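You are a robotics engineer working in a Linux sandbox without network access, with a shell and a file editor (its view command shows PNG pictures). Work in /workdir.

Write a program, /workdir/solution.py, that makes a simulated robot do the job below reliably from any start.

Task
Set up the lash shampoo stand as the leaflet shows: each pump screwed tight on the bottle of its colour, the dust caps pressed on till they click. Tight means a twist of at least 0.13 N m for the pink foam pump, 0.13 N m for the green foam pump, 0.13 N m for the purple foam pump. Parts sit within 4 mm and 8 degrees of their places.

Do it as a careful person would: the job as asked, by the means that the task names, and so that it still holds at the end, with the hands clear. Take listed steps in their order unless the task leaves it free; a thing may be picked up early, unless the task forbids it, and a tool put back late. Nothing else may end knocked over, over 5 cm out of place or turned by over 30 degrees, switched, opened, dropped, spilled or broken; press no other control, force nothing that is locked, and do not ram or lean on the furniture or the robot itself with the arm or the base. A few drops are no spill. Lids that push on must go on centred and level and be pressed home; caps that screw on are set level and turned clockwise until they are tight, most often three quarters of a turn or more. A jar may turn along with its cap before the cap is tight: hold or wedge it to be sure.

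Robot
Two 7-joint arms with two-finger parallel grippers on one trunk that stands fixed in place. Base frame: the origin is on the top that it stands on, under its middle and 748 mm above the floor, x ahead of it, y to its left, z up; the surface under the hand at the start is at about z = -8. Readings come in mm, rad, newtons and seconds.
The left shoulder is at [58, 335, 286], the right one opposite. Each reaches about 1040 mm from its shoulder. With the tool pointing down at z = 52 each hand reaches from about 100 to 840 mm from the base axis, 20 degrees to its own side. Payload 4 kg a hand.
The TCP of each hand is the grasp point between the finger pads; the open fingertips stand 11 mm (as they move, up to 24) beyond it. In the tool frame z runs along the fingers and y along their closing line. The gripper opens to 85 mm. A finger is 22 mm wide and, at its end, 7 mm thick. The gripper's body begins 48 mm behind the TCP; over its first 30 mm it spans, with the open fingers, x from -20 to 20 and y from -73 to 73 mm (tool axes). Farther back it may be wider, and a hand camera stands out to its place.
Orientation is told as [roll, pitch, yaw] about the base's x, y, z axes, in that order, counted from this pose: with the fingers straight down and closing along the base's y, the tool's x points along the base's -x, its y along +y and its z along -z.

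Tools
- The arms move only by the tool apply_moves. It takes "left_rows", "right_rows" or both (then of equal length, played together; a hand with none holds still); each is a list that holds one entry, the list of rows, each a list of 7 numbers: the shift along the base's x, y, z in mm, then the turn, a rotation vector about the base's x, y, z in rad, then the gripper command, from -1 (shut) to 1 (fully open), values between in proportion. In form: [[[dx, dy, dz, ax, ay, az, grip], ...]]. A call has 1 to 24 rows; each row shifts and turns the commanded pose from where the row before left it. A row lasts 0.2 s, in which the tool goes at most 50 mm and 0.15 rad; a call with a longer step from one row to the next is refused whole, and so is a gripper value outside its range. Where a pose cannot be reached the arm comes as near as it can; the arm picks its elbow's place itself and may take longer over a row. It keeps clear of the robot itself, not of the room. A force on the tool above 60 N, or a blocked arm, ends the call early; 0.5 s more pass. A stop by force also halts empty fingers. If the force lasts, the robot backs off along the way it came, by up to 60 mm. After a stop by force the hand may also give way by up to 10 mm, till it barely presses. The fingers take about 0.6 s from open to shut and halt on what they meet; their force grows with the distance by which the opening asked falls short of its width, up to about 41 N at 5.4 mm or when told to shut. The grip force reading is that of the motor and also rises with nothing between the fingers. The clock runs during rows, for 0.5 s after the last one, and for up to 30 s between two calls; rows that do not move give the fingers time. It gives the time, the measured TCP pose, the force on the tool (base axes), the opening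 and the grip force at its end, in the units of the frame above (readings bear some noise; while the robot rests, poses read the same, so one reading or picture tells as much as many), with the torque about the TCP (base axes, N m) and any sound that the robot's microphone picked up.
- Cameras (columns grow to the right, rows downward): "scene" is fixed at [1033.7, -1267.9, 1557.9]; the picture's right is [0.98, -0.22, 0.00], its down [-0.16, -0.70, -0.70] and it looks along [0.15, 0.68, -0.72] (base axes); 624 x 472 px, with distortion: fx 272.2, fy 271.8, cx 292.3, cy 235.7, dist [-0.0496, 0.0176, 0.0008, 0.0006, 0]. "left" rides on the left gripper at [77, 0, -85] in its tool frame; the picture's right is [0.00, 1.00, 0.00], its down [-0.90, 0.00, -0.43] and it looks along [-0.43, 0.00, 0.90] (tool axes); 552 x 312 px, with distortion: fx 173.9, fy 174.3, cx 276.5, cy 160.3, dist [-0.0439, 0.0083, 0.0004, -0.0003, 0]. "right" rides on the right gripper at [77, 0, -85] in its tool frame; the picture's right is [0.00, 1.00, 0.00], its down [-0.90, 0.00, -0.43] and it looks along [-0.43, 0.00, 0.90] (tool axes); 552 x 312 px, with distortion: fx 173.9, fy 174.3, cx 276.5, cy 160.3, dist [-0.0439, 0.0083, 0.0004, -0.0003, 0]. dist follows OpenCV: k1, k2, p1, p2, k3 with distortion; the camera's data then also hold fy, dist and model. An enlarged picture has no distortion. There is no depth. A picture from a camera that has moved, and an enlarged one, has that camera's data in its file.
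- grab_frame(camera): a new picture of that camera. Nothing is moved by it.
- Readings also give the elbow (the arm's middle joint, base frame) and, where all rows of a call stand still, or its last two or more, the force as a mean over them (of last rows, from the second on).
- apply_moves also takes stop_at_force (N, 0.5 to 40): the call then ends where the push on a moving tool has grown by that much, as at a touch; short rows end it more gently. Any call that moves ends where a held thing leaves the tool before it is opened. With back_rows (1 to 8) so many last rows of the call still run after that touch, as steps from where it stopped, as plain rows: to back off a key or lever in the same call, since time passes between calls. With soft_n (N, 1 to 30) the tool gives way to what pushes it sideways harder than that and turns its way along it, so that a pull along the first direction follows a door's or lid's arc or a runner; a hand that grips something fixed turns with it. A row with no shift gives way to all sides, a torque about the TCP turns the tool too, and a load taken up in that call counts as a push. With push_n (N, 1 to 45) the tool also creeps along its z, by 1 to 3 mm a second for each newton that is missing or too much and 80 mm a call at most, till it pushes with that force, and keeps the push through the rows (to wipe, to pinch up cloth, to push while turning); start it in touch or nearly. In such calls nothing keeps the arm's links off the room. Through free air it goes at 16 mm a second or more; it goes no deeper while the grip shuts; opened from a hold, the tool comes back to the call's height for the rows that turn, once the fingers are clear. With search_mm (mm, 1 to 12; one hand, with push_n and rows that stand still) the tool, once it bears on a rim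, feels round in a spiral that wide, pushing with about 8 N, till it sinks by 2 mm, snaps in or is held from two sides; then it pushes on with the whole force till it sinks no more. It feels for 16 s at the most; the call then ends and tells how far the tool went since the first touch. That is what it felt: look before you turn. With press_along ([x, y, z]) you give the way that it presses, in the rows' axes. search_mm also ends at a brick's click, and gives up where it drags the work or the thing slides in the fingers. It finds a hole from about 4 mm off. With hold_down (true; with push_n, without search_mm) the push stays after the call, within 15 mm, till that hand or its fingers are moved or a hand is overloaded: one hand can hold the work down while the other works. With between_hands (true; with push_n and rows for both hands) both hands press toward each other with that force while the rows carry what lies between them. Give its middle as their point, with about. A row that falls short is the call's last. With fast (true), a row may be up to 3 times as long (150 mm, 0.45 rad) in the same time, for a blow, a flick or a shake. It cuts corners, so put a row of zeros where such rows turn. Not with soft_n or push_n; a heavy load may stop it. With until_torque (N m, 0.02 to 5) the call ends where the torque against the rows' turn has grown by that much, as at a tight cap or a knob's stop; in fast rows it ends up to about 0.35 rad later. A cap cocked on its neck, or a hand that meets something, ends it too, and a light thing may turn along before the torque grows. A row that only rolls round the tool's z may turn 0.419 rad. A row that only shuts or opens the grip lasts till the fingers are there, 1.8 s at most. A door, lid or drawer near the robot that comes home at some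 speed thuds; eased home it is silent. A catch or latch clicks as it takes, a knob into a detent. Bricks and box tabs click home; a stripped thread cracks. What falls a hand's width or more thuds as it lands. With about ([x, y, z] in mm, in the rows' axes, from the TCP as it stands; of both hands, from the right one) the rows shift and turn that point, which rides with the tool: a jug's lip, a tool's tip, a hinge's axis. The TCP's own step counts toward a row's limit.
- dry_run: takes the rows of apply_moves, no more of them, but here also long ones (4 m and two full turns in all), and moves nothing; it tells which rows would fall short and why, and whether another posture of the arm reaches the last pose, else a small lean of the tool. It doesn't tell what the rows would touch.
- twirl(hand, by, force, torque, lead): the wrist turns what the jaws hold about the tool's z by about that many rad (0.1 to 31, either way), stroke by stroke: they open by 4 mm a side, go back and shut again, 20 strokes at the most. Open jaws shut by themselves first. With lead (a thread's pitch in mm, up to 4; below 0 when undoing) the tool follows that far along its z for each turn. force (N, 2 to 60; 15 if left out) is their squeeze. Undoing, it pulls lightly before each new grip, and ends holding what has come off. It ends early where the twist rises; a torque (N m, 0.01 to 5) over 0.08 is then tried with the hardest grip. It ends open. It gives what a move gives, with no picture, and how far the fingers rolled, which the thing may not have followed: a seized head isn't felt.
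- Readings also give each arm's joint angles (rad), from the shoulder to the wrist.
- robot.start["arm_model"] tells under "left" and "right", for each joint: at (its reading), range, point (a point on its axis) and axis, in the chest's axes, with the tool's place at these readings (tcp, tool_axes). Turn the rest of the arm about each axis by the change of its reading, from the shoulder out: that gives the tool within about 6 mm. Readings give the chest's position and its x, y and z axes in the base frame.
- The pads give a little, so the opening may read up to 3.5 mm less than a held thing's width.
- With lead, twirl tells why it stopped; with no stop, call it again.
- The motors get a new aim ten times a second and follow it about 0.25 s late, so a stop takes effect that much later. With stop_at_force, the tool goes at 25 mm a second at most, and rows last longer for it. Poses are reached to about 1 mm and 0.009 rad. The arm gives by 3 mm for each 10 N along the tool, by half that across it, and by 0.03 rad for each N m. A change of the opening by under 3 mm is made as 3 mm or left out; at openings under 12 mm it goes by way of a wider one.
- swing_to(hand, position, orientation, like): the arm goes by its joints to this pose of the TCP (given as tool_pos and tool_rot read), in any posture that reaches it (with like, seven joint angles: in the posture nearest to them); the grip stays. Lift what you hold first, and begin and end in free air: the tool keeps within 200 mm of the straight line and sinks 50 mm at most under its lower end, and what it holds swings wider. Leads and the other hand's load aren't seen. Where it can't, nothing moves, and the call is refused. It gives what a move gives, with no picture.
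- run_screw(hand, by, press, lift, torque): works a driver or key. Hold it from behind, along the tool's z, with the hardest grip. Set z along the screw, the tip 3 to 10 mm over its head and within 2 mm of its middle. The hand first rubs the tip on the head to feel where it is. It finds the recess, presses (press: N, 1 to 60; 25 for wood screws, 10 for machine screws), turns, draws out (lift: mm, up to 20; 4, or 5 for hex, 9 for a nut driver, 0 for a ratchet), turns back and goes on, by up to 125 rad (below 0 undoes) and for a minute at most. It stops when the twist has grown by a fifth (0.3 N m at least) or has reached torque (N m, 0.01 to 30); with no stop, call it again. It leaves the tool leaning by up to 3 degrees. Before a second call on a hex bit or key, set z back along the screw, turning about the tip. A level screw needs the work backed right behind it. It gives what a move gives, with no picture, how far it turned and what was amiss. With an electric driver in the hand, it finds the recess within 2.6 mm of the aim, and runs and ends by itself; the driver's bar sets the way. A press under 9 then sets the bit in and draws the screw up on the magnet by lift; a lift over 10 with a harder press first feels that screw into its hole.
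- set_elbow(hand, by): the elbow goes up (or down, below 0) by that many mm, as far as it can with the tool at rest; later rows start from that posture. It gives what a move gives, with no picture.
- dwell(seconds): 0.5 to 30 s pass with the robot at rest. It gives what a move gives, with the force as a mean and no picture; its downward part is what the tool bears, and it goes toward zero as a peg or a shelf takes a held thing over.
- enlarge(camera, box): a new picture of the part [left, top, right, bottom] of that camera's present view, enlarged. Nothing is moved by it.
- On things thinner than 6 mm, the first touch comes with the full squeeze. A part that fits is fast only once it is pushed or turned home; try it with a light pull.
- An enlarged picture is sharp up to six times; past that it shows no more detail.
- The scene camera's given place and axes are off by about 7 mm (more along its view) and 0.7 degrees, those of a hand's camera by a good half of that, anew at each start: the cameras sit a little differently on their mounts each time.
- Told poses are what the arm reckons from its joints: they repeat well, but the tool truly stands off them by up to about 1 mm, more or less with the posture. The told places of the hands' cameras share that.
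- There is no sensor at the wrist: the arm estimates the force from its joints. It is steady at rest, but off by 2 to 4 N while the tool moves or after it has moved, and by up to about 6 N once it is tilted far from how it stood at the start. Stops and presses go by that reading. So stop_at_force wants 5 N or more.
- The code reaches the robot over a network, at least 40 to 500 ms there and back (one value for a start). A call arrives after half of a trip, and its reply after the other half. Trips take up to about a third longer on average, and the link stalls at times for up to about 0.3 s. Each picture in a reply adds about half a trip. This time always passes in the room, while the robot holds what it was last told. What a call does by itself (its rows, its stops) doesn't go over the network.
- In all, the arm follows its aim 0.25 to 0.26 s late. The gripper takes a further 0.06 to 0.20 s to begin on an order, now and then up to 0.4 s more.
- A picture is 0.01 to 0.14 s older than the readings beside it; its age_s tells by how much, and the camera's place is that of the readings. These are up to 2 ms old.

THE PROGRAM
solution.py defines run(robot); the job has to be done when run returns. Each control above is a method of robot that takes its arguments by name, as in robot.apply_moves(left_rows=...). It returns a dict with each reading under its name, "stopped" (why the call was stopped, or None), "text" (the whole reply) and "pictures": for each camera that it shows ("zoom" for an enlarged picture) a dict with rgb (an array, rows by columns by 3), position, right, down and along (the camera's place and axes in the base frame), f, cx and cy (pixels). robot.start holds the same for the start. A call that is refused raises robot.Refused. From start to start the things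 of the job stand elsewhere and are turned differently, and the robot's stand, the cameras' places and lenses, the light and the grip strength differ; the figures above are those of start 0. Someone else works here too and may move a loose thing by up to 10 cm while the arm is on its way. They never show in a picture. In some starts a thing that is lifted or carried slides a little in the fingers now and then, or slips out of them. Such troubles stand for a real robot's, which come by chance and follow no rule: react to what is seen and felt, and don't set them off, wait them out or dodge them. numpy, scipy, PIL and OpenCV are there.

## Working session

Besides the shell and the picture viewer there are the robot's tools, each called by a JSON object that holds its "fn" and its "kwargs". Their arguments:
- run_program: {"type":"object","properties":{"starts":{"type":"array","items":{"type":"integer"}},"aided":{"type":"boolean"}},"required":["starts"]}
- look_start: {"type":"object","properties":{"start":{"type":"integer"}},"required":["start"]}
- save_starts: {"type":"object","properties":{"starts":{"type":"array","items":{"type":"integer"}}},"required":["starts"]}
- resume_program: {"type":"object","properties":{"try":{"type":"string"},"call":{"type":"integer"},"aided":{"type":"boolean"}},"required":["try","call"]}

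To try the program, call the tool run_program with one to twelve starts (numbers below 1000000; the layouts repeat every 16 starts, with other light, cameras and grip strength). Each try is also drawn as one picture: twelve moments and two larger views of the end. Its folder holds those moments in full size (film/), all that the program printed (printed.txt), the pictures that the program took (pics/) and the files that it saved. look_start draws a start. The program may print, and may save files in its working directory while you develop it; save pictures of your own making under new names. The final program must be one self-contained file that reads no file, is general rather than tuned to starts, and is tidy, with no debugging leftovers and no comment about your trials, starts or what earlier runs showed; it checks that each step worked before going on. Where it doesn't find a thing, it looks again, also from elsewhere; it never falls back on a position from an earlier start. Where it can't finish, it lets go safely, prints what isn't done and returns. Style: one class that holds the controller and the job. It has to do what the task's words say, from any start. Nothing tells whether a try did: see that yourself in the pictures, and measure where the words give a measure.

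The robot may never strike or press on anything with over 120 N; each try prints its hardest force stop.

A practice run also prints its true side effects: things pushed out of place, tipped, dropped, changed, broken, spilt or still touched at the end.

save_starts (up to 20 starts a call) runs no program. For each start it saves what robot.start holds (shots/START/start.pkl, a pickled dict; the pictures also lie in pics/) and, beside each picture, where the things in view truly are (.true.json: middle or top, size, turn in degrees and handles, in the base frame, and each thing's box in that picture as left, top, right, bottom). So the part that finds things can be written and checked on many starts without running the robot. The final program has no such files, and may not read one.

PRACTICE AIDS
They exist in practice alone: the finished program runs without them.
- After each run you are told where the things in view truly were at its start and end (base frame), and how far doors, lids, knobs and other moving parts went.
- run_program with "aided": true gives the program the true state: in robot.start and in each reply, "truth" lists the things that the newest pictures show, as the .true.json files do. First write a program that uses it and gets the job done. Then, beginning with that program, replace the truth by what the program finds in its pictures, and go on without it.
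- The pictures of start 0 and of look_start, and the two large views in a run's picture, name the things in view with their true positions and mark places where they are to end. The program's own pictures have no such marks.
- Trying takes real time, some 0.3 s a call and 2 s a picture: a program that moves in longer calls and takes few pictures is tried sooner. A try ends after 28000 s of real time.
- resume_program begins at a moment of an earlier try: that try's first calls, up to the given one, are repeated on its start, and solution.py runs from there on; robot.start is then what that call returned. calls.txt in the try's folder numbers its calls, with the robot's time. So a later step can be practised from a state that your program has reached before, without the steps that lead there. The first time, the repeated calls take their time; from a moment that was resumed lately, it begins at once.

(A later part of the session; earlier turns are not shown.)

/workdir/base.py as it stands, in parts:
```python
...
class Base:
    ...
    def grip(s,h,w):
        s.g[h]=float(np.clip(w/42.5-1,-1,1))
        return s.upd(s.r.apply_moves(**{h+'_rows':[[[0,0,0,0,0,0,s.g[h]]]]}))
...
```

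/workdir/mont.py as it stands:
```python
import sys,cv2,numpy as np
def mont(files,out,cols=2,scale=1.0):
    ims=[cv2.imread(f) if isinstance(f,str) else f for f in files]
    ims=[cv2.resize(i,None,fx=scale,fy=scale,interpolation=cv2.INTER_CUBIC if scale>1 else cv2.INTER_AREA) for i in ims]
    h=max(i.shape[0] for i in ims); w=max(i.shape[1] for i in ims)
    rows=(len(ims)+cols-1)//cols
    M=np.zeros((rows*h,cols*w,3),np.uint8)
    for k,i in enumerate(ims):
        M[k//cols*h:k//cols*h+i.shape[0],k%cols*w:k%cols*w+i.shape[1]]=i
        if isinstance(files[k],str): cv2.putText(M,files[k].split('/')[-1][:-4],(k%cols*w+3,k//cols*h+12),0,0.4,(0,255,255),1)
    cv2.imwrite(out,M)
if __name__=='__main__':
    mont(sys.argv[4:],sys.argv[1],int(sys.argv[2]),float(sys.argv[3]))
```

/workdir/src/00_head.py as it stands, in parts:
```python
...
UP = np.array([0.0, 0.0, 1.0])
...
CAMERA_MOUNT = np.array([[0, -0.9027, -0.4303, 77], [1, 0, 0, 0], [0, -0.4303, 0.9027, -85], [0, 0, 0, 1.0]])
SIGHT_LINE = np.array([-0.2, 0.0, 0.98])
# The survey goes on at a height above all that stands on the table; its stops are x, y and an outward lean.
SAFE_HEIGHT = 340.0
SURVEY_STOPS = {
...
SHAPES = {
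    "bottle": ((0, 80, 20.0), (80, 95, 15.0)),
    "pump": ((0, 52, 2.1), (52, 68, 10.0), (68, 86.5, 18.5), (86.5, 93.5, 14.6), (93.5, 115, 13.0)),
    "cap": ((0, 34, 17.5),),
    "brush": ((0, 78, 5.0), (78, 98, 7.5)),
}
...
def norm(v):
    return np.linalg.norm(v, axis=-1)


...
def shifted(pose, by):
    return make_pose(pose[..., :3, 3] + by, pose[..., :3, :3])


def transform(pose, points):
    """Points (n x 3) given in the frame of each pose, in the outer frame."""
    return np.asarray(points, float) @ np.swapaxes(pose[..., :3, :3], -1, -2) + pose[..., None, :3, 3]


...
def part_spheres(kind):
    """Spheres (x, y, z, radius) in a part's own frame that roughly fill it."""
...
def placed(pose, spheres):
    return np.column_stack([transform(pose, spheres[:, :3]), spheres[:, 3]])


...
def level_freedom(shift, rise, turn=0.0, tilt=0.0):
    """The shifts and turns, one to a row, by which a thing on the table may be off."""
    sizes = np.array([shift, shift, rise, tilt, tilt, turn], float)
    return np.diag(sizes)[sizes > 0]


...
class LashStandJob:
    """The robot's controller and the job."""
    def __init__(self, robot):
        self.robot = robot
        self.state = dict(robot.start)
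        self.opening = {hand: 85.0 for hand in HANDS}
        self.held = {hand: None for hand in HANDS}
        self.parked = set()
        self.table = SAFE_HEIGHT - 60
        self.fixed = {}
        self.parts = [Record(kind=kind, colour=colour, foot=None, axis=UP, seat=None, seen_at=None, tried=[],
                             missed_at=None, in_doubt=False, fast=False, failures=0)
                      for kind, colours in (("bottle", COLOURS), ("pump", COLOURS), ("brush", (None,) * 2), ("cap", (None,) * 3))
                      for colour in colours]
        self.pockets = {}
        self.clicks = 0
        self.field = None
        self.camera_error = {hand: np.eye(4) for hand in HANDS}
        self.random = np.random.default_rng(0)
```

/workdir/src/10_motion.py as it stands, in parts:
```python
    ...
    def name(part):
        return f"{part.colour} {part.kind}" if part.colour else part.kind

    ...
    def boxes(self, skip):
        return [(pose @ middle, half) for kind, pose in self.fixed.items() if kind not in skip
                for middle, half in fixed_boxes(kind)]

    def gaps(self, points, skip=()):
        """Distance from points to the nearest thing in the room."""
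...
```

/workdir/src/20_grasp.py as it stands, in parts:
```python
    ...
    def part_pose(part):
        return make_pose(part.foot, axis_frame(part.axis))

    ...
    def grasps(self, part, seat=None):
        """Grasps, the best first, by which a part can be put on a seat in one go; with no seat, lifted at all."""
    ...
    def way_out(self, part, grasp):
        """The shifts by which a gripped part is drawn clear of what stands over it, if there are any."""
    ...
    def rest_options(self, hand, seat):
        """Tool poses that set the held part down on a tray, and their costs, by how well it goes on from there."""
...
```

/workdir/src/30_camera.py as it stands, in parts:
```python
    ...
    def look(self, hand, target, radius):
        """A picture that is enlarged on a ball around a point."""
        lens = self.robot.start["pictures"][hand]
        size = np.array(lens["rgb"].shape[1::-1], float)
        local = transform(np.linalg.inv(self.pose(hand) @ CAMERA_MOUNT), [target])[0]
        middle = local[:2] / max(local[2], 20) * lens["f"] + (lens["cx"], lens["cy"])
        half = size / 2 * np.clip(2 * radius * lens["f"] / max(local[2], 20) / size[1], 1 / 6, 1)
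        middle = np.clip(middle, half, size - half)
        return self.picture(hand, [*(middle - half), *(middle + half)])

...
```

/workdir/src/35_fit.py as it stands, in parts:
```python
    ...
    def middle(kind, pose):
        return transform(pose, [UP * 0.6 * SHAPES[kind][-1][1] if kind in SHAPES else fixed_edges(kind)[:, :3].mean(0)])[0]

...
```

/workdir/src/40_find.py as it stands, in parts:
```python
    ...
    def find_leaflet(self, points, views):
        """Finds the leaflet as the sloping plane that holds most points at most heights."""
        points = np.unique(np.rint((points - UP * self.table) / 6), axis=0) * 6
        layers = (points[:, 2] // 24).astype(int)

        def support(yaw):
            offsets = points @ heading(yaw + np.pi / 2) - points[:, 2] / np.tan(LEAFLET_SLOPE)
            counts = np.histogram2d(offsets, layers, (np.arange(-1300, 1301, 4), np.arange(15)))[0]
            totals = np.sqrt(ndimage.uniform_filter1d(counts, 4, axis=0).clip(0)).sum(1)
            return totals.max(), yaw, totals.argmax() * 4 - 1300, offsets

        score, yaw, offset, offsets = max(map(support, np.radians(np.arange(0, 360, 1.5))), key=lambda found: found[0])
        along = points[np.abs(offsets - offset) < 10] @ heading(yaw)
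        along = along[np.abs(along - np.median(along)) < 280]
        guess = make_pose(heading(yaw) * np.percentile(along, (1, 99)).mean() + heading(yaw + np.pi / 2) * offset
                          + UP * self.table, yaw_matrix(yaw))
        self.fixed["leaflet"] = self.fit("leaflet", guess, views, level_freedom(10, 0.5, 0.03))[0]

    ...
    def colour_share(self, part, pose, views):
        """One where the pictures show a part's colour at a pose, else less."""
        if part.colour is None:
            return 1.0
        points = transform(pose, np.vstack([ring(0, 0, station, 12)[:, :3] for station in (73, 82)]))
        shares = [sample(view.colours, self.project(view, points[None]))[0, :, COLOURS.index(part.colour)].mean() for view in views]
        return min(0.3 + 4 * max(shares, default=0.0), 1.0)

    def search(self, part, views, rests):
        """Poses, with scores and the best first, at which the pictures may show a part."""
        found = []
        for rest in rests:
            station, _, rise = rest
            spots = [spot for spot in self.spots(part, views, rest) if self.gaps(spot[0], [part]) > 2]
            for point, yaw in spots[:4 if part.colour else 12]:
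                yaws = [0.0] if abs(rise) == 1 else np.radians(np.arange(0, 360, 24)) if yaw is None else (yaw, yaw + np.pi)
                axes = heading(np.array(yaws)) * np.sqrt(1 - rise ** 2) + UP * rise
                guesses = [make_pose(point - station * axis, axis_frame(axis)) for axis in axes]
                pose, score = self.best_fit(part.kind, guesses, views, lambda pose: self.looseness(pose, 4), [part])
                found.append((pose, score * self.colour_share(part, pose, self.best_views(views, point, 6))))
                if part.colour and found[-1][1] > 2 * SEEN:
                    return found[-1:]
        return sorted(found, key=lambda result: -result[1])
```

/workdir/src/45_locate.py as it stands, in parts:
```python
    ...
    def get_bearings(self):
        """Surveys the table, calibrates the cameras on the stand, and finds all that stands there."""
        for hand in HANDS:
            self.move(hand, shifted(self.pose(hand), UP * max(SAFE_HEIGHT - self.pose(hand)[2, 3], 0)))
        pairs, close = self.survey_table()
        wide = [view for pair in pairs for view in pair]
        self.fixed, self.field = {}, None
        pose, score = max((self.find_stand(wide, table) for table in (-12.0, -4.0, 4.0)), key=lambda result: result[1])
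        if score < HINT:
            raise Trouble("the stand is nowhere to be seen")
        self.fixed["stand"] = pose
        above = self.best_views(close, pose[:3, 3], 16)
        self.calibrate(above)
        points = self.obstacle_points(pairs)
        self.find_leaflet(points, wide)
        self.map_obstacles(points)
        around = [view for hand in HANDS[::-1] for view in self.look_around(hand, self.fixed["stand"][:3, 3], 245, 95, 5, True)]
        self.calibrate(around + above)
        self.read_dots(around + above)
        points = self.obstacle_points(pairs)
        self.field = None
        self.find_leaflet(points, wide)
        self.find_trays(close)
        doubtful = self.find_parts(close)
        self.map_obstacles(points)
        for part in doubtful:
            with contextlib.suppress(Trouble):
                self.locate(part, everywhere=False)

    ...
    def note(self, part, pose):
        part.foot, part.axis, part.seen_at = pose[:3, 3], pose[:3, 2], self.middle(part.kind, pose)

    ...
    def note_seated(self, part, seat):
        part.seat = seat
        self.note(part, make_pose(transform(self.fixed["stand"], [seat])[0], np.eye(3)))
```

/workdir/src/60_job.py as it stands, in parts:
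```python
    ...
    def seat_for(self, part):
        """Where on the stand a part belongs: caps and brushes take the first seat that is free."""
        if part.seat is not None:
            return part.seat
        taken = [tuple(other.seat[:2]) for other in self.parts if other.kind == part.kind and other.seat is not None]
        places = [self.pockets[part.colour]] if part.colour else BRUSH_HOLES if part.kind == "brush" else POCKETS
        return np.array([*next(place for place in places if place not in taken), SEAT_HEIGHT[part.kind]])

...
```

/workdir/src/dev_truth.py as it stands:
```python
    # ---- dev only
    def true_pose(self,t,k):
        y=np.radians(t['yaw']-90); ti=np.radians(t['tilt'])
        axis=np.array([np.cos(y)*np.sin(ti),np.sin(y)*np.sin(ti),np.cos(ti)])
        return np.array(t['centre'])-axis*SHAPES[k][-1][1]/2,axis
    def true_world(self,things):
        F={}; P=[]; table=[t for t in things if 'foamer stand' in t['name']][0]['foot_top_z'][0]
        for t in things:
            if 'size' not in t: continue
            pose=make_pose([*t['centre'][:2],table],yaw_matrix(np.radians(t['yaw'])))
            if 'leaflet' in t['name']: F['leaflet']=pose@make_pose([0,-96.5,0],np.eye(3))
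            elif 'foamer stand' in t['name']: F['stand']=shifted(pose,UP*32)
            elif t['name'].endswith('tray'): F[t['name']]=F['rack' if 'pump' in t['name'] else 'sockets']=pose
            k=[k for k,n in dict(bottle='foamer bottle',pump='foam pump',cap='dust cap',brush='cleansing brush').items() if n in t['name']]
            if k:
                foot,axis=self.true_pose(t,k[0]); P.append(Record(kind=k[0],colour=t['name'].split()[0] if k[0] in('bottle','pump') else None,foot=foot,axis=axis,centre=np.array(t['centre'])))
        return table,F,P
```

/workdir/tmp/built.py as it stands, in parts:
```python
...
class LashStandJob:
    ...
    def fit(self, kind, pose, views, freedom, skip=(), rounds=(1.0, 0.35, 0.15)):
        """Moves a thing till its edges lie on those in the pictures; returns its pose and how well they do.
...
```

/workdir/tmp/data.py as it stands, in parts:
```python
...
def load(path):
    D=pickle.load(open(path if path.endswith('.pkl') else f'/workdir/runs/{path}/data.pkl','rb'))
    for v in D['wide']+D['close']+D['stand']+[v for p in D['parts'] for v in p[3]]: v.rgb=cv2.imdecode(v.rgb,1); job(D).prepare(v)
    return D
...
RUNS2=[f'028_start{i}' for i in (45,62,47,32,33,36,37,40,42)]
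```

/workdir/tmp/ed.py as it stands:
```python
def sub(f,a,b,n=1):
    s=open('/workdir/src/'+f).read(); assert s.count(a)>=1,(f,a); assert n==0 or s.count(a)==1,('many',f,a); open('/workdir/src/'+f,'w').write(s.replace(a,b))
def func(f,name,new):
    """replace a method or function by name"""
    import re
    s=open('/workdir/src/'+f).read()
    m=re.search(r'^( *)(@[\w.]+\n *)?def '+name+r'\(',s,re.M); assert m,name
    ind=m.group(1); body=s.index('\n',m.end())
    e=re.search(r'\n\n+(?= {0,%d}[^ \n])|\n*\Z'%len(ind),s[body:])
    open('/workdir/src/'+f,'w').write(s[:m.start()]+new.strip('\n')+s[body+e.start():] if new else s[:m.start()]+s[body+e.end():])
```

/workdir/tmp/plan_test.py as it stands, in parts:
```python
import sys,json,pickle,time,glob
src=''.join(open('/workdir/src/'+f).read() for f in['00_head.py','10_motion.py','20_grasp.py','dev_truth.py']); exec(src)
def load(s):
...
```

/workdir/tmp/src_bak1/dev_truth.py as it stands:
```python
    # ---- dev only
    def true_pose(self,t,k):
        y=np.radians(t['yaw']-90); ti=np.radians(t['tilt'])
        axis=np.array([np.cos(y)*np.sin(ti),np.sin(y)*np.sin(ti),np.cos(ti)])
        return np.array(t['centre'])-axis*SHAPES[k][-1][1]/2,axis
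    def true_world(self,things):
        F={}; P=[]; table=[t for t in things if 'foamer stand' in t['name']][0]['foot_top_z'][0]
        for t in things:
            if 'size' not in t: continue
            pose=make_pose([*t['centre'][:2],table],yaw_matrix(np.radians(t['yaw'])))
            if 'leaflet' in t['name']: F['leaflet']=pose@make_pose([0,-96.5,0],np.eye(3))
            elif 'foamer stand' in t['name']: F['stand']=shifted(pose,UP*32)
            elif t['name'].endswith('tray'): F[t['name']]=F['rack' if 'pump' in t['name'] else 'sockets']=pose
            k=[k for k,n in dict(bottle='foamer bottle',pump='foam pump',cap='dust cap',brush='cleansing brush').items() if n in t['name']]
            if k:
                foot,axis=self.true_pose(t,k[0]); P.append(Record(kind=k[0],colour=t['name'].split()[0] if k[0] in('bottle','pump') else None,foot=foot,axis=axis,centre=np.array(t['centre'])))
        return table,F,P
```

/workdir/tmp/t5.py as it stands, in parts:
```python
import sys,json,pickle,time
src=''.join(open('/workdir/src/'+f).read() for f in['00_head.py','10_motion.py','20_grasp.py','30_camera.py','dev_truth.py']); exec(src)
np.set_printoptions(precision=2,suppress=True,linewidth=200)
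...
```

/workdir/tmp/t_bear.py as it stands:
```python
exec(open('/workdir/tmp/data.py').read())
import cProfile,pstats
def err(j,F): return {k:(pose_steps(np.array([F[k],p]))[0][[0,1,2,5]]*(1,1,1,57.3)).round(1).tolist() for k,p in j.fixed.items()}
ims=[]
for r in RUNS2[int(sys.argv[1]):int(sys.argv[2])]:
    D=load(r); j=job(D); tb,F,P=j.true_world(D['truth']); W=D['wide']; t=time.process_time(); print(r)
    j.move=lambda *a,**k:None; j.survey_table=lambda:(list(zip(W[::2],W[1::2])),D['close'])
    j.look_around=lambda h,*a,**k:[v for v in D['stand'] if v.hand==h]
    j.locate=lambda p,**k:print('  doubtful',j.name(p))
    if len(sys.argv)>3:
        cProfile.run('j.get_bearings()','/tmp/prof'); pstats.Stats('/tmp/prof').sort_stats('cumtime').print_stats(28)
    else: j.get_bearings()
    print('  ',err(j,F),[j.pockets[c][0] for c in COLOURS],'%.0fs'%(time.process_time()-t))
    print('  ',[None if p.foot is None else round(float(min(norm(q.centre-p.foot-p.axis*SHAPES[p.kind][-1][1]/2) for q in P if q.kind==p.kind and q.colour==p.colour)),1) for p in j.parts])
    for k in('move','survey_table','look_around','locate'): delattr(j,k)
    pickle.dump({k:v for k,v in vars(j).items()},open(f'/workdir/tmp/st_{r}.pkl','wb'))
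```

```bash
cd /workdir; (OMP_NUM_THREADS=1 python3 tmp/t_bear.py 1 5 > tmp/a.txt 2>&1 &  OMP_NUM_THREADS=1 python3 tmp/t_bear.py 5 9 > tmp/b.txt 2>&1; wait); cat tmp/a.txt tmp/b.txt | cut -c1-280
cat > tmp/t_field.py <<'E'
exec(open('/workdir/tmp/data.py').read())
def state(r):
    j=LashStandJob.__new__(LashStandJob); vars(j).update(pickle.load(open(f'/workdir/tmp/st_{r}.pkl','rb'))); return j
def plan_view(j,z=3):
    H=(j.field.distance<0).sum(2).T*8.
    im=cv2.applyColorMap(np.uint8(np.clip(H*.85,0,255)),cv2.COLORMAP_TURBO); im[H==0]=0; im=cv2.resize(im,None,fx=z,fy=z,interpolation=0)
    px=lambda q:((q[...,:2]-j.field.origin[:2]+4)/8*z).astype(np.int32)
    for pose,half in j.boxes([]):
        q=transform(pose,np.array([(-1,-1,1),(1,-1,1),(1,1,1),(-1,1,1)])*half); cv2.polylines(im,[px(q)],True,(255,255,255),1)
    for p in j.parts:
        if p.foot is not None:
            for s in placed(j.part_pose(p),part_spheres(p.kind)): cv2.circle(im,tuple(int(v) for v in px(s)),int(s[3]/8*z),dict(pink=(180,120,255),green=(0,255,0),purple=(255,0,160)).get(p.colour,(200,200,200)),-1)
    return im[100:]
if __name__=='__main__' and len(sys.argv)==1: mont([plan_view(state(r)) for r in RUNS2[1:]],'/workdir/tmp/m.png',4,0.95)
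E
python3 tmp/t_field.py
```

```text
028_start62
   {'stand': [0.7, -0.2, 0.5, -0.1], 'leaflet': [-1.8, 0.7, 1.1, -0.1], 'rack': [1.1, -0.2, 0.5, 0.1], 'pump tray': [1.0, -0.3, 0.5, 0.2], 'sockets': [-0.1, -0.2, 0.5, -0.2], 'bottle tray': [0.4, 0.5, 0.5, -0.3]} [-68.0, 0.0, 68.0] 28s
   [1.0, 1.5, 0.9, 1.5, 2.2, 1.8, 1.3, 0.7, 1.0, 1.3, 1.3]
028_start47
   {'stand': [0.4, -0.2, -0.0, -0.5], 'leaflet': [-0.5, -1.6, -1.2, -0.2], 'rack': [1.1, 0.4, -0.0, 0.3], 'pump tray': [-2.9, 0.3, -0.0, 0.0], 'sockets': [0.1, -0.1, -0.0, -0.3], 'bottle tray': [-3.0, -1.4, -0.0, -0.5]} [-68.0, 0.0, 68.0] 30s
   [0.8, 0.9, 0.5, 2.6, 1.5, 1.1, 0.8, 0.4, 0.8, 1.3, 2.7]
028_start32
   {'stand': [-0.5, 0.3, -0.2, -0.2], 'leaflet': [49.1, 49.1, 1.5, 0.2], 'rack': [0.1, -0.3, -0.2, 0.4], 'pump tray': [-0.4, -0.5, -0.2, 0.6], 'sockets': [-0.8, -0.1, -0.2, 0.1], 'bottle tray': [-0.3, 0.8, -0.2, -0.1]} [-68.0, 0.0, 68.0] 32s
   [1.2, 1.0, 1.3, 2.3, 0.8, 1.3, 0.9, 0.6, 0.4, 0.4, 0.6]
028_start33
  doubtful cap
   {'stand': [0.7, 0.2, -0.1, 0.2], 'leaflet': [2.7, -3.3, 0.1, 0.2], 'rack': [0.7, 0.5, -0.1, 0.4], 'pump tray': [0.7, 1.4, -0.1, 0.6], 'sockets': [0.1, -0.2, -0.1, -0.7], 'bottle tray': [-1.2, -0.5, -0.1, -0.2]} [-68.0, 0.0, 68.0] 36s
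   [2.9, 2.0, 1.7, 2.7, 2.1, 1.9, 1.2, 0.8, 0.9, 1.3, 260.7]
028_start36
   {'stand': [0.1, -0.8, -0.5, -0.0], 'leaflet': [-0.6, -0.9, 1.0, 0.4], 'rack': [1.2, -0.2, -0.5, 0.3], 'pump tray': [3.0, -0.5, -0.5, 0.1], 'sockets': [-0.2, -0.7, -0.5, -0.2], 'bottle tray': [-0.7, -1.5, -0.5, -0.5]} [-68.0, 0.0, 68.0] 31s
   [1.0, 1.1, 0.6, 1.7, 1.5, 0.7, 0.7, 0.9, 1.5, 1.4, 1.1]
028_start37
   {'stand': [0.7, -0.5, -0.9, 0.2], 'leaflet': [-0.7, 0.3, -1.6, 0.3], 'rack': [-0.3, -0.6, -0.9, 0.6], 'pump tray': [0.1, -1.0, -0.9, 0.6], 'sockets': [1.3, -0.0, -0.9, 0.7], 'bottle tray': [-4.1, 0.3, -0.9, 0.5]} [-68.0, 0.0, 68.0] 30s
   [1.7, 1.4, 1.7, 0.7, 0.7, 0.5, 0.6, 0.8, 1.4, 2.0, 1.2]
028_start40
   {'stand': [-0.3, 0.8, -0.4, -0.3], 'leaflet': [-3.8, 1.8, -0.8, -0.3], 'rack': [-0.5, 1.1, -0.4, 0.6], 'pump tray': [-1.0, 1.1, -0.4, 0.8], 'sockets': [-0.1, 0.5, -0.4, 0.6], 'bottle tray': [-1.0, -0.4, -0.4, 0.5]} [-68.0, 0.0, 68.0] 33s
   [1.2, 0.5, 1.9, 1.3, 1.4, 1.6, 0.7, 0.9, 1.1, 2.0, 2.2]
028_start42
   {'stand': [-0.2, -0.8, -0.4, -0.4], 'leaflet': [-3.0, 1.3, 0.4, 0.4], 'rack': [-0.5, -0.6, -0.4, -0.4], 'pump tray': [-0.8, -0.7, -0.4, -0.4], 'sockets': [0.0, -0.9, -0.4, 0.4], 'bottle tray': [0.2, -0.2, -0.4, 0.4]} [-68.0, 0.0, 68.0] 28s
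   [1.0, 1.1, 1.2, 1.2, 1.6, 0.5, 0.6, 0.5, 1.1, 1.8, 0.9]
```

View /workdir/tmp/m.png

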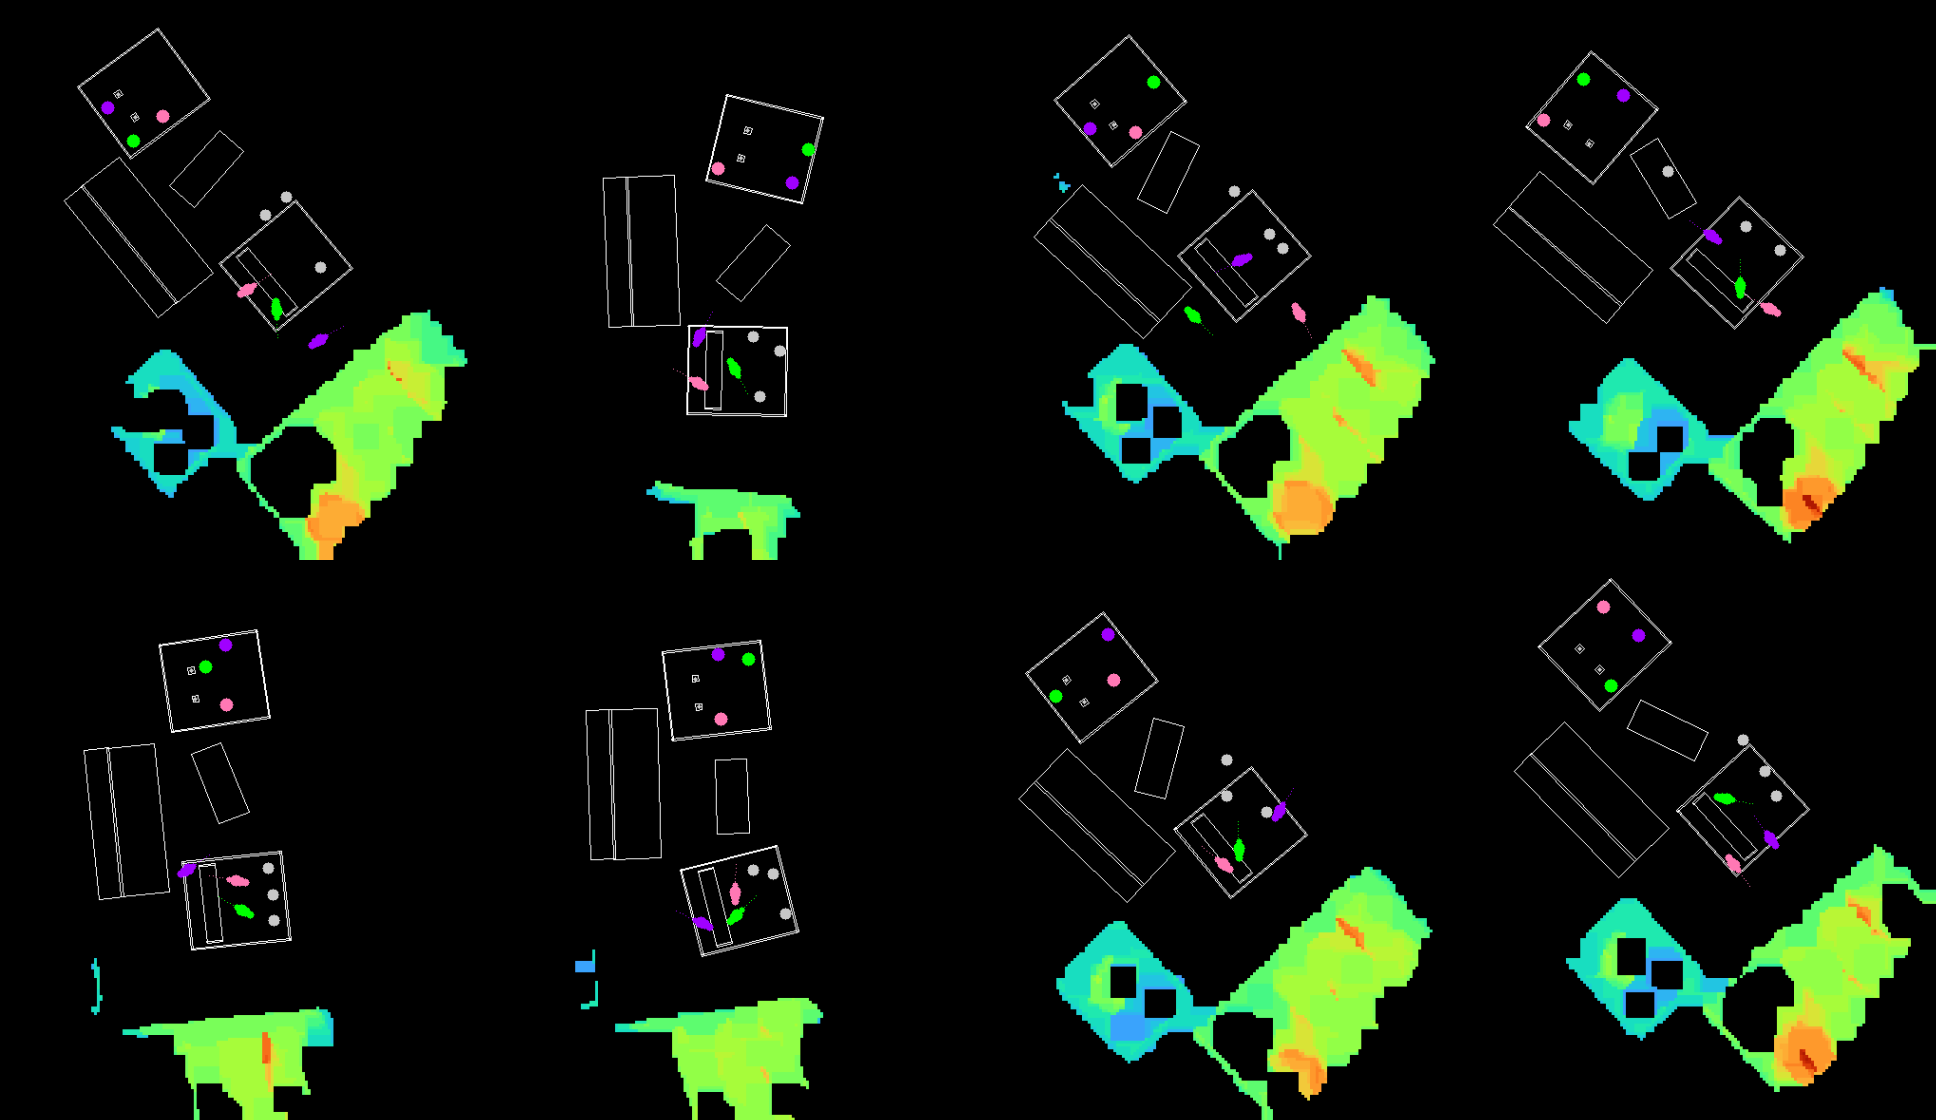

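```bash
cd /workdir; python3 - <<'E'
exec(open('tmp/ed.py').read())
sub('40_find.py','''        self.fixed["leaflet"] = self.fit("leaflet", guess, views, level_freedom(10, 0.5, 0.03))[0]''','''        fits = [self.fit("leaflet", shifted(guess, aside * guess[:3, 0]), views, level_freedom(10, 0.5, 0.03))
                for aside in range(-90, 91, 30)]
        self.fixed["leaflet"] = max(fits, key=lambda result: result[1])[0]''')
sub('40_find.py','''        score, yaw, offset, offsets = max(''','''        _, yaw, offset, offsets = max(''')
sub('40_find.py','''if self.gaps(spot[0], [part]) > 2]''','''if self.gaps(spot[0] - UP * 12 * (rise > 0), [part]) > -3]''')
sub('45_locate.py','for table in (-12.0, -4.0, 4.0)','for table in (-10.0, 0.0)')
E
cat > tmp/t_plan.py <<'E'
exec(open('/workdir/tmp/t_field.py').read())
for r in RUNS2[int(sys.argv[1]):int(sys.argv[2])]:
    j=state(r); print(r)
    for kind in ('bottle','pump','cap','brush'):
        for p in [p for p in j.parts if p.kind==kind and p.foot is not None]:
            t=time.time(); seat=j.seat_for(p); G=j.grasps(p,seat); t1=time.time()-t
            d=lambda g:'%s st%d sl%d side%d d%d c%.1f'%(g.grip.hand,g.grip.station,round(np.degrees(g.grip.slant)),g.grip.side,g.grip.depth,g.cost)
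            s='  %-14s %.1fs %s'%(j.name(p),t1,d(G[0]) if G else None)
            if not G or G[0].cost>8.5:
                t=time.time(); G=j.grasps(p); s+=' | any %.1fs %s'%(time.time()-t,d(G[0]) if G else None)
                if G:
                    g=G[0]; j.held[g.grip.hand]=Record(part=p,width=g.grip.width,in_hand=np.linalg.inv(g.pose)@j.part_pose(p)); f=p.foot; p.foot=None
                    t=time.time(); R=j.rest_options(g.grip.hand,seat); s+=' rest %.1fs %d'%(time.time()-t,len(R))
                    if R:
                        a=p.axis; j.note(p,R[0]@j.held[g.grip.hand].in_hand); G2=j.grasps(p,seat); s+=' then '+(d(G2[0]) if G2 else 'None'); p.axis=a
                    p.foot=f; j.held[g.grip.hand]=None
            if G: t=time.time(); w=j.way_out(p,G[0]); s+=' out %.1fs %s'%(time.time()-t,None if w is None else w[-1].round())
            print(s); j.note_seated(p,seat)
E
export OMP_NUM_THREADS=1; python3 tmp/t_bear.py 3 4 & python3 tmp/t_bear.py 4 5; wait;  (python3 tmp/t_plan.py 0 5 > tmp/a.txt 2>&1 &  python3 tmp/t_plan.py 5 9 > tmp/b.txt 2>&1; wait); cat tmp/a.txt tmp/b.txt | grep -v -E "(bottle|brush|cap) .* c[0-4]\.. out" | cut -c1-280
```

```text
028_start32
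   {'stand': [-0.5, 0.3, -0.2, -0.2], 'leaflet': [-1.7, 1.8, 0.7, 0.2], 'rack': [0.1, -0.3, -0.2, 0.5], 'pump tray': [-0.4, -0.5, -0.2, 0.6], 'sockets': [-0.8, -0.1, -0.2, 0.1], 'bottle tray': [-0.2, 1.0, -0.2, -0.0]} [-68.0, 0.0, 68.0] 32s
   [1.2, 1.0, 1.3, 2.2, 0.7, 1.3, 0.9, 0.6, 0.4, 0.4, 0.6]
028_start33
  doubtful cap
   {'stand': [0.7, 0.2, -0.1, 0.2], 'leaflet': [-3.4, 3.2, -1.5, 0.8], 'rack': [0.8, 0.4, -0.1, 0.4], 'pump tray': [0.6, 1.4, -0.1, 0.5], 'sockets': [0.1, -0.2, -0.1, -0.7], 'bottle tray': [0.8, 1.3, -0.1, -0.2]} [-68.0, 0.0, 68.0] 35s
   [2.9, 2.0, 1.8, 2.6, 2.1, 1.9, 1.2, 0.8, 0.9, 1.4, 0.9]
028_start45
  pink pump      0.2s None | any 0.8s left st77 sl102 side1 d11 c2.7 rest 1.2s 168 then right st77 sl35 side-1 d11 c4.5 out 0.1s [ 0.  0. 85.]
  green pump     0.3s left st77 sl35 side-1 d16 c7.0 out 0.1s [-12.  22.  85.]
  purple pump    0.1s None | any 0.3s left st77 sl126 side1 d16 c2.6 rest 0.8s 69 then right st77 sl35 side-1 d11 c4.5 out 0.1s [ 0.  0. 85.]
028_start62
  pink pump      0.4s left st77 sl25 side-1 d16 c6.6 out 0.1s None
  green pump     0.2s None | any 0.7s left st38 sl102 side1 d21 c6.7 rest 0.9s 121 then right st77 sl45 side-1 d16 c5.2 out 0.1s [-25.  43.  85.]
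  purple pump    0.3s left st77 sl55 side1 d16 c5.3 out 0.1s [ 0.  0. 85.]
028_start47
  pink pump      0.1s None | any 0.5s left st77 sl114 side1 d11 c3.8 rest 0.4s 34 then left st77 sl55 side-1 d11 c5.1 out 0.1s None
  green pump     0.3s left st77 sl90 side1 d16 c12.2 | any 0.6s left st77 sl90 side1 d16 c4.6 rest 0.4s 21 then left st77 sl55 side-1 d16 c5.0 out 0.1s [ 0.  0. 85.]
  purple pump    0.2s None | any 0.8s left st38 sl126 side1 d21 c7.6 rest 0.4s 29 then left st77 sl55 side1 d16 c5.0 out 0.1s [-22.  12.  85.]
028_start32
  pink pump      0.2s left st77 sl55 side-1 d11 c5.1 out 0.1s [ 0.  0. 85.]
  green pump     0.3s left st77 sl78 side-1 d16 c6.4 out 0.1s [ 0.  0. 85.]
  purple pump    0.2s left st77 sl78 side1 d11 c8.6 | any 0.6s left st77 sl78 side1 d11 c2.6 rest 1.2s 128 then left st77 sl45 side-1 d16 c4.8 out 0.1s [ -0. -80.  85.]
028_start33
  pink pump      0.1s None | any 0.4s left st77 sl102 side1 d11 c1.9 rest 1.0s 144 then right st77 sl45 side1 d16 c4.8 out 0.1s [25.  0. 85.]
  green pump     0.1s None | any 0.5s left st38 sl138 side-1 d16 c6.8 rest 0.5s 20 then right st77 sl45 side1 d16 c4.8 out 0.1s [ -0. -50.  85.]
  purple pump    0.1s None | any 0.6s left st77 sl114 side1 d16 c4.4 rest 0.8s 108 then right st77 sl45 side1 d16 c4.8 out 0.1s None
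028_start36
  pink pump      0.2s left st77 sl65 side1 d16 c5.4 out 0.1s [50.  0. 85.]
  green pump     0.2s left st77 sl65 side1 d16 c6.5 out 0.1s [ 22. -13.  85.]
  purple pump    0.2s left st77 sl78 side-1 d16 c8.6 | any 0.8s left st77 sl102 side-1 d16 c3.9 rest 1.0s 101 then left st77 sl55 side-1 d11 c4.9 out 0.1s [ 0.  0. 85.]
028_start37
  pink pump      0.2s left st77 sl78 side1 d16 c9.6 | any 0.8s left st77 sl90 side1 d16 c4.9 rest 0.6s 62 then left st77 sl55 side-1 d11 c5.0 out 0.1s [ 0.  0. 85.]
  green pump     0.2s None | any 0.6s left st77 sl114 side-1 d16 c2.3 rest 0.7s 65 then left st77 sl45 side-1 d16 c4.8 out 0.1s [25.  0. 85.]
  purple pump    0.1s None | any 0.5s left st38 sl90 side1 d21 c6.5 rest 0.8s 106 then left st77 sl45 side-1 d16 c4.8 out 0.1s [-22.  12.  85.]
028_start40
  pink pump      0.1s None | any 0.8s left st38 sl90 side1 d21 c10.0 rest 1.5s 177 then right st77 sl25 side-1 d11 c4.2 out 0.1s [-22.  12.  85.]
  green pump     0.2s None | any 0.8s left st38 sl126 side-1 d21 c6.9 rest 0.7s 49 then left st77 sl35 side-1 d11 c4.6 out 0.1s [ 22. -13.  85.]
  purple pump    0.2s None | any 0.6s left st38 sl90 side-1 d16 c5.9 rest 1.4s 206 then right st77 sl25 side-1 d11 c4.2 out 0.1s None
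028_start42
  pink pump      0.3s None | any 0.7s left st38 sl114 side1 d16 c5.8 rest 0.6s 47 then right st77 sl45 side1 d16 c4.8 out 0.1s [ 0.  0. 85.]
  green pump     0.3s right st77 sl90 side1 d16 c11.6 | any 0.6s left st38 sl90 side-1 d16 c6.3 rest 0.7s 87 then right st77 sl45 side-1 d11 c4.8 out 0.1s [25.  0. 85.]
  purple pump    0.1s None | any 0.4s left st109 sl90 side1 d16 c6.6 rest 0.7s 89 then right st77 sl35 side-1 d11 c4.5 out 0.1s [ 0.  0. 85.]
```

```bash
cd /workdir; cat > src/dev_log.py <<'E'


# ---- dev only: logging wrapper
import pickle, time, copy, os
np.set_printoptions(precision=1, suppress=True, linewidth=220)
cv2.setNumThreads(1)
Base = LashStandJob
class LashStandJob(Base):
    n = 0; depth = 0; truth = {}; log = None; pics = 0
    def say(self, *a):
        print(f"[{self.n} {self.state['t']:.0f}s cpu{time.process_time():.0f}]" + " " * self.depth, *a, flush=True)
    def snapshot(self, field=False):
        return {k: ({a: b for a, b in v.items() if a not in ('pictures', 'arm_model')} if k == 'state' else v) for k, v in vars(self).items() if k not in ('robot', 'log', 'depth') and (field or k != 'field')}
    def dump(self, tag, **data):
        if self.log is None: self.log = open('log.pkl', 'wb')
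        pickle.dump((tag, self.n, data), self.log); self.log.flush()
    def call(self, control, **a):
        r = super().call(control, **a); self.n += 1
        for t in r.get('truth') or []:
            if 'size' in t and control == 'enlarge': self.seen.append(t)
        extra = [l[:150] for l in r['text'].split('\n') if l.startswith(('heard', 'stopped')) or 'short' in l]
        if extra:
            h = 'left' if 'left_rows' in a else 'right'
            self.say('   !', extra, r.get(h + '_tool_pos'), r.get(h + '_contact_force'))
        return r
    seen = []
    def can_follow(self, hand, path):
        ok = super().can_follow(hand, path); self.n += 1
        if not ok: self.say('   dry run refused', hand, path[-1][:3, 3])
        return ok
    def picture(self, hand, box):
        self.seen = []
        v = super().picture(hand, box); self.pics += 1; v.id = self.n
        self.dump('view', id=v.id, truth=self.seen, load=v.load, jpg=cv2.imencode('.jpg', v.rgb, [cv2.IMWRITE_JPEG_QUALITY, 97, cv2.IMWRITE_JPEG_SAMPLING_FACTOR, cv2.IMWRITE_JPEG_SAMPLING_FACTOR_444])[1],
                  **{k: getattr(v, k) for k in ('hand', 'f', 'told', 'tool', 'centre', 'opening')})
        return v
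    def err(self, kind, pose, colour=None):
        n = dict(bottle='foamer bottle', pump='foam pump', cap='dust cap', brush='cleansing brush', stand='foamer stand')[kind]
        c = pose[:3, 3] + pose[:3, 2] * (SHAPES[kind][-1][1] / 2 if kind in SHAPES else -16)
        T = [t for t in self.seen if n in t['name'] and (not colour or colour in t['name'])]
        if not T: return ''
        t = min(T, key=lambda t: norm(c - t['centre']))
        return f"err {c - t['centre']} tilt {np.degrees(np.arccos(np.clip(pose[2, 2], -1, 1))):.0f}/{t['tilt']} yaw {t['yaw']}"
    def fit(self, *a, **k):
        r = super().fit(*a, **k); self.last_fit = r; self.scores.append(r[1]); return r
    scores = []
    def recognise(self, part, pose, views, size=4.0):
        self.dump('recognise', state=self.snapshot(), part=[p is part for p in self.parts].index(True), pose=pose, views=[v.id for v in views], size=size)
        ok = super().recognise(part, pose, views, size); p, s = self.last_fit
        self.say('recognise', self.name(part), size, [v.id for v in views], ok, f'{s:.2f} col {self.colour_share(part, p, views):.2f}', self.middle(part.kind, p), 'moved', self.middle(part.kind, p) - self.middle(part.kind, pose), self.err(part.kind, p, part.colour))
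        return ok
    def search(self, part, views, rests):
        self.dump('search', state=self.snapshot(), part=[p is part for p in self.parts].index(True), views=[v.id for v in views], rests=rests)
        r = super().search(part, views, rests)
        self.say('search', self.name(part), len(views), [(round(float(s), 2), self.middle(part.kind, p).round().tolist(), round(float(p[2, 2]), 1)) for p, s in r[:4]]); return r
    def check_hold(self, hand):
        self.scores = []; st = pickle.dumps(self.snapshot()); r = super().check_hold(hand); h = self.held[hand]
        self.dump('hold', state=pickle.loads(st), hand=hand, after=h.in_hand, views=[self.n])
        self.say('hold', f'slid {r:.1f} scores {self.scores[0]:.2f} {max(self.scores):.2f} w {self.state[hand + "_opening"]}', self.err(h.part.kind, self.pose(hand) @ h.in_hand, h.part.colour)); return r
    def check_stand(self, hand):
        self.scores = []; st = pickle.dumps(self.snapshot()); r = super().check_stand(hand)
        self.dump('stand', state=pickle.loads(st), hand=hand, after=self.fixed['stand'], views=[self.n])
        self.say('stand', f'moved {r:.1f} score {self.scores[0]:.2f}', self.err('stand', self.fixed['stand'])); return r
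    def stroke(self, hand, *a):
        r = super().stroke(hand, *a); self.say('stroke', hand, np.round(a, 1), 'z', self.pose(hand)[:3, 3], 'w', self.state[hand + '_opening'], np.round(r, 2).tolist(), f'mean {np.mean(r):.3f}'); return r
    def way_out(self, part, g):
        r = super().way_out(part, g)
        self.say('grasp %s st%d sl%d side%d d%d c%.1f' % (g.grip.hand, g.grip.station, round(np.degrees(g.grip.slant)), g.grip.side, g.grip.depth, g.cost), None if r is None else r[-1]); return r
    def set_jaws(self, hand, opening):
        r = super().set_jaws(hand, opening)
        if r > opening + 1 or opening < 15: self.say('jaws', round(float(opening), 1), r, self.state[hand + '_grasp_force'])
        return r
    def go(self, hand, goal, then=()):
        r = super().go(hand, goal, then)
        if not r: self.say('   no way', hand, self.pose(hand)[:3, 3], goal[:3, 3]); self.dump('noway', state=self.snapshot(), hand=hand, goal=goal, then=then)
        return r
    def attempt(self, step, *a):
        self.dump('attempt', state=self.snapshot()); self.say('==', step.__name__, *[self.name(x) if isinstance(x, Record) else x for x in a])
        return super().attempt(step, *a)
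    def get_bearings(self):
        if RESUME:
            f = open(f'/workdir/runs/{RESUME[0]}/log.pkl', 'rb'); state = self.state
            while True:
                tag, n, data = pickle.load(f)
                if tag == 'field': self.field = data['field']; self.field.distance = self.field.distance.astype(np.float32)
                if tag == 'attempt' and n == RESUME[1]: break
            vars(self).update(data['state']); self.state.update(state); return
        super().get_bearings()
        if self.field: self.dump('field', field=Record(origin=self.field.origin, cell=self.field.cell, distance=np.clip(np.rint(self.field.distance), -100, 127).astype(np.int8)))
        self.say('table', round(self.table, 1), {k: (p[:2, 3].round().tolist(), round(np.degrees(np.arctan2(p[1, 0], p[0, 0])))) for k, p in self.fixed.items()})
def _trace(name):
    inner = getattr(LashStandJob, name)
    def traced(self, *a, **k):
        self.say(name, *[self.name(x) if isinstance(x, Record) else x for x in a if isinstance(x, (Record, str))]); self.depth += 1
        try: return inner(self, *a, **k)
        finally: self.depth -= 1
    traced.__name__ = name; setattr(LashStandJob, name, traced)
for _n in 'locate take set_down carry insert let_go screw press_home back_off survey_table'.split(): _trace(_n)
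RESUME = None
E
cat > mk.sh <<'E'
#!/bin/bash
# ./mk.sh            dev build;  ./mk.sh final ; ./mk.sh RUN CALL  resume build
cd /workdir/src
if [ "$1" = final ]; then cat [0-9]*.py > ../solution.py
else cat [0-9]*.py dev_log.py > ../solution.py; [ -n "$2" ] && echo "RESUME = ('$1', $2)" >> ../solution.py; fi
python3 -m py_compile ../solution.py && wc -l ../solution.py
E
chmod +x mk.sh; python3 - <<'E'
exec(open('tmp/ed.py').read())
sub('30_camera.py','lens = self.robot.start["pictures"][hand]','lens = self.lenses[hand]')
sub('30_camera.py','''size = np.array(lens["rgb"].shape[1::-1], float)''','''size = np.array(PICTURE_SIZE, float)''')
sub('00_head.py','''        self.camera_error =''','''        self.lenses = {hand: {key: picture[key] for key in ("f", "cx", "cy")} for hand, picture in robot.start["pictures"].items()}
        self.camera_error =''')
sub('00_head.py','''SIGHT_LINE = np.array([-0.2, 0.0, 0.98])
''','''SIGHT_LINE = np.array([-0.2, 0.0, 0.98])
PICTURE_SIZE = (552, 312)
''')
E
./mk.sh; head -12 runs/028_start33/calls.txt; python3 -m pyflakes solution.py 2>&1 | head
```

```text
1680 ../solution.py
1 1.5 s apply_moves
2 1.7 s dry_run
3 5.6 s apply_moves
4 6.7 s apply_moves
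5 6.9 s dry_run
6 8.8 s apply_moves
7 9.0 s enlarge
8 9.3 s enlarge
9 9.6 s dry_run
10 10.7 s apply_moves
11 10.9 s enlarge
12 11.2 s enlarge
python3.13: No module named pyflakes
```

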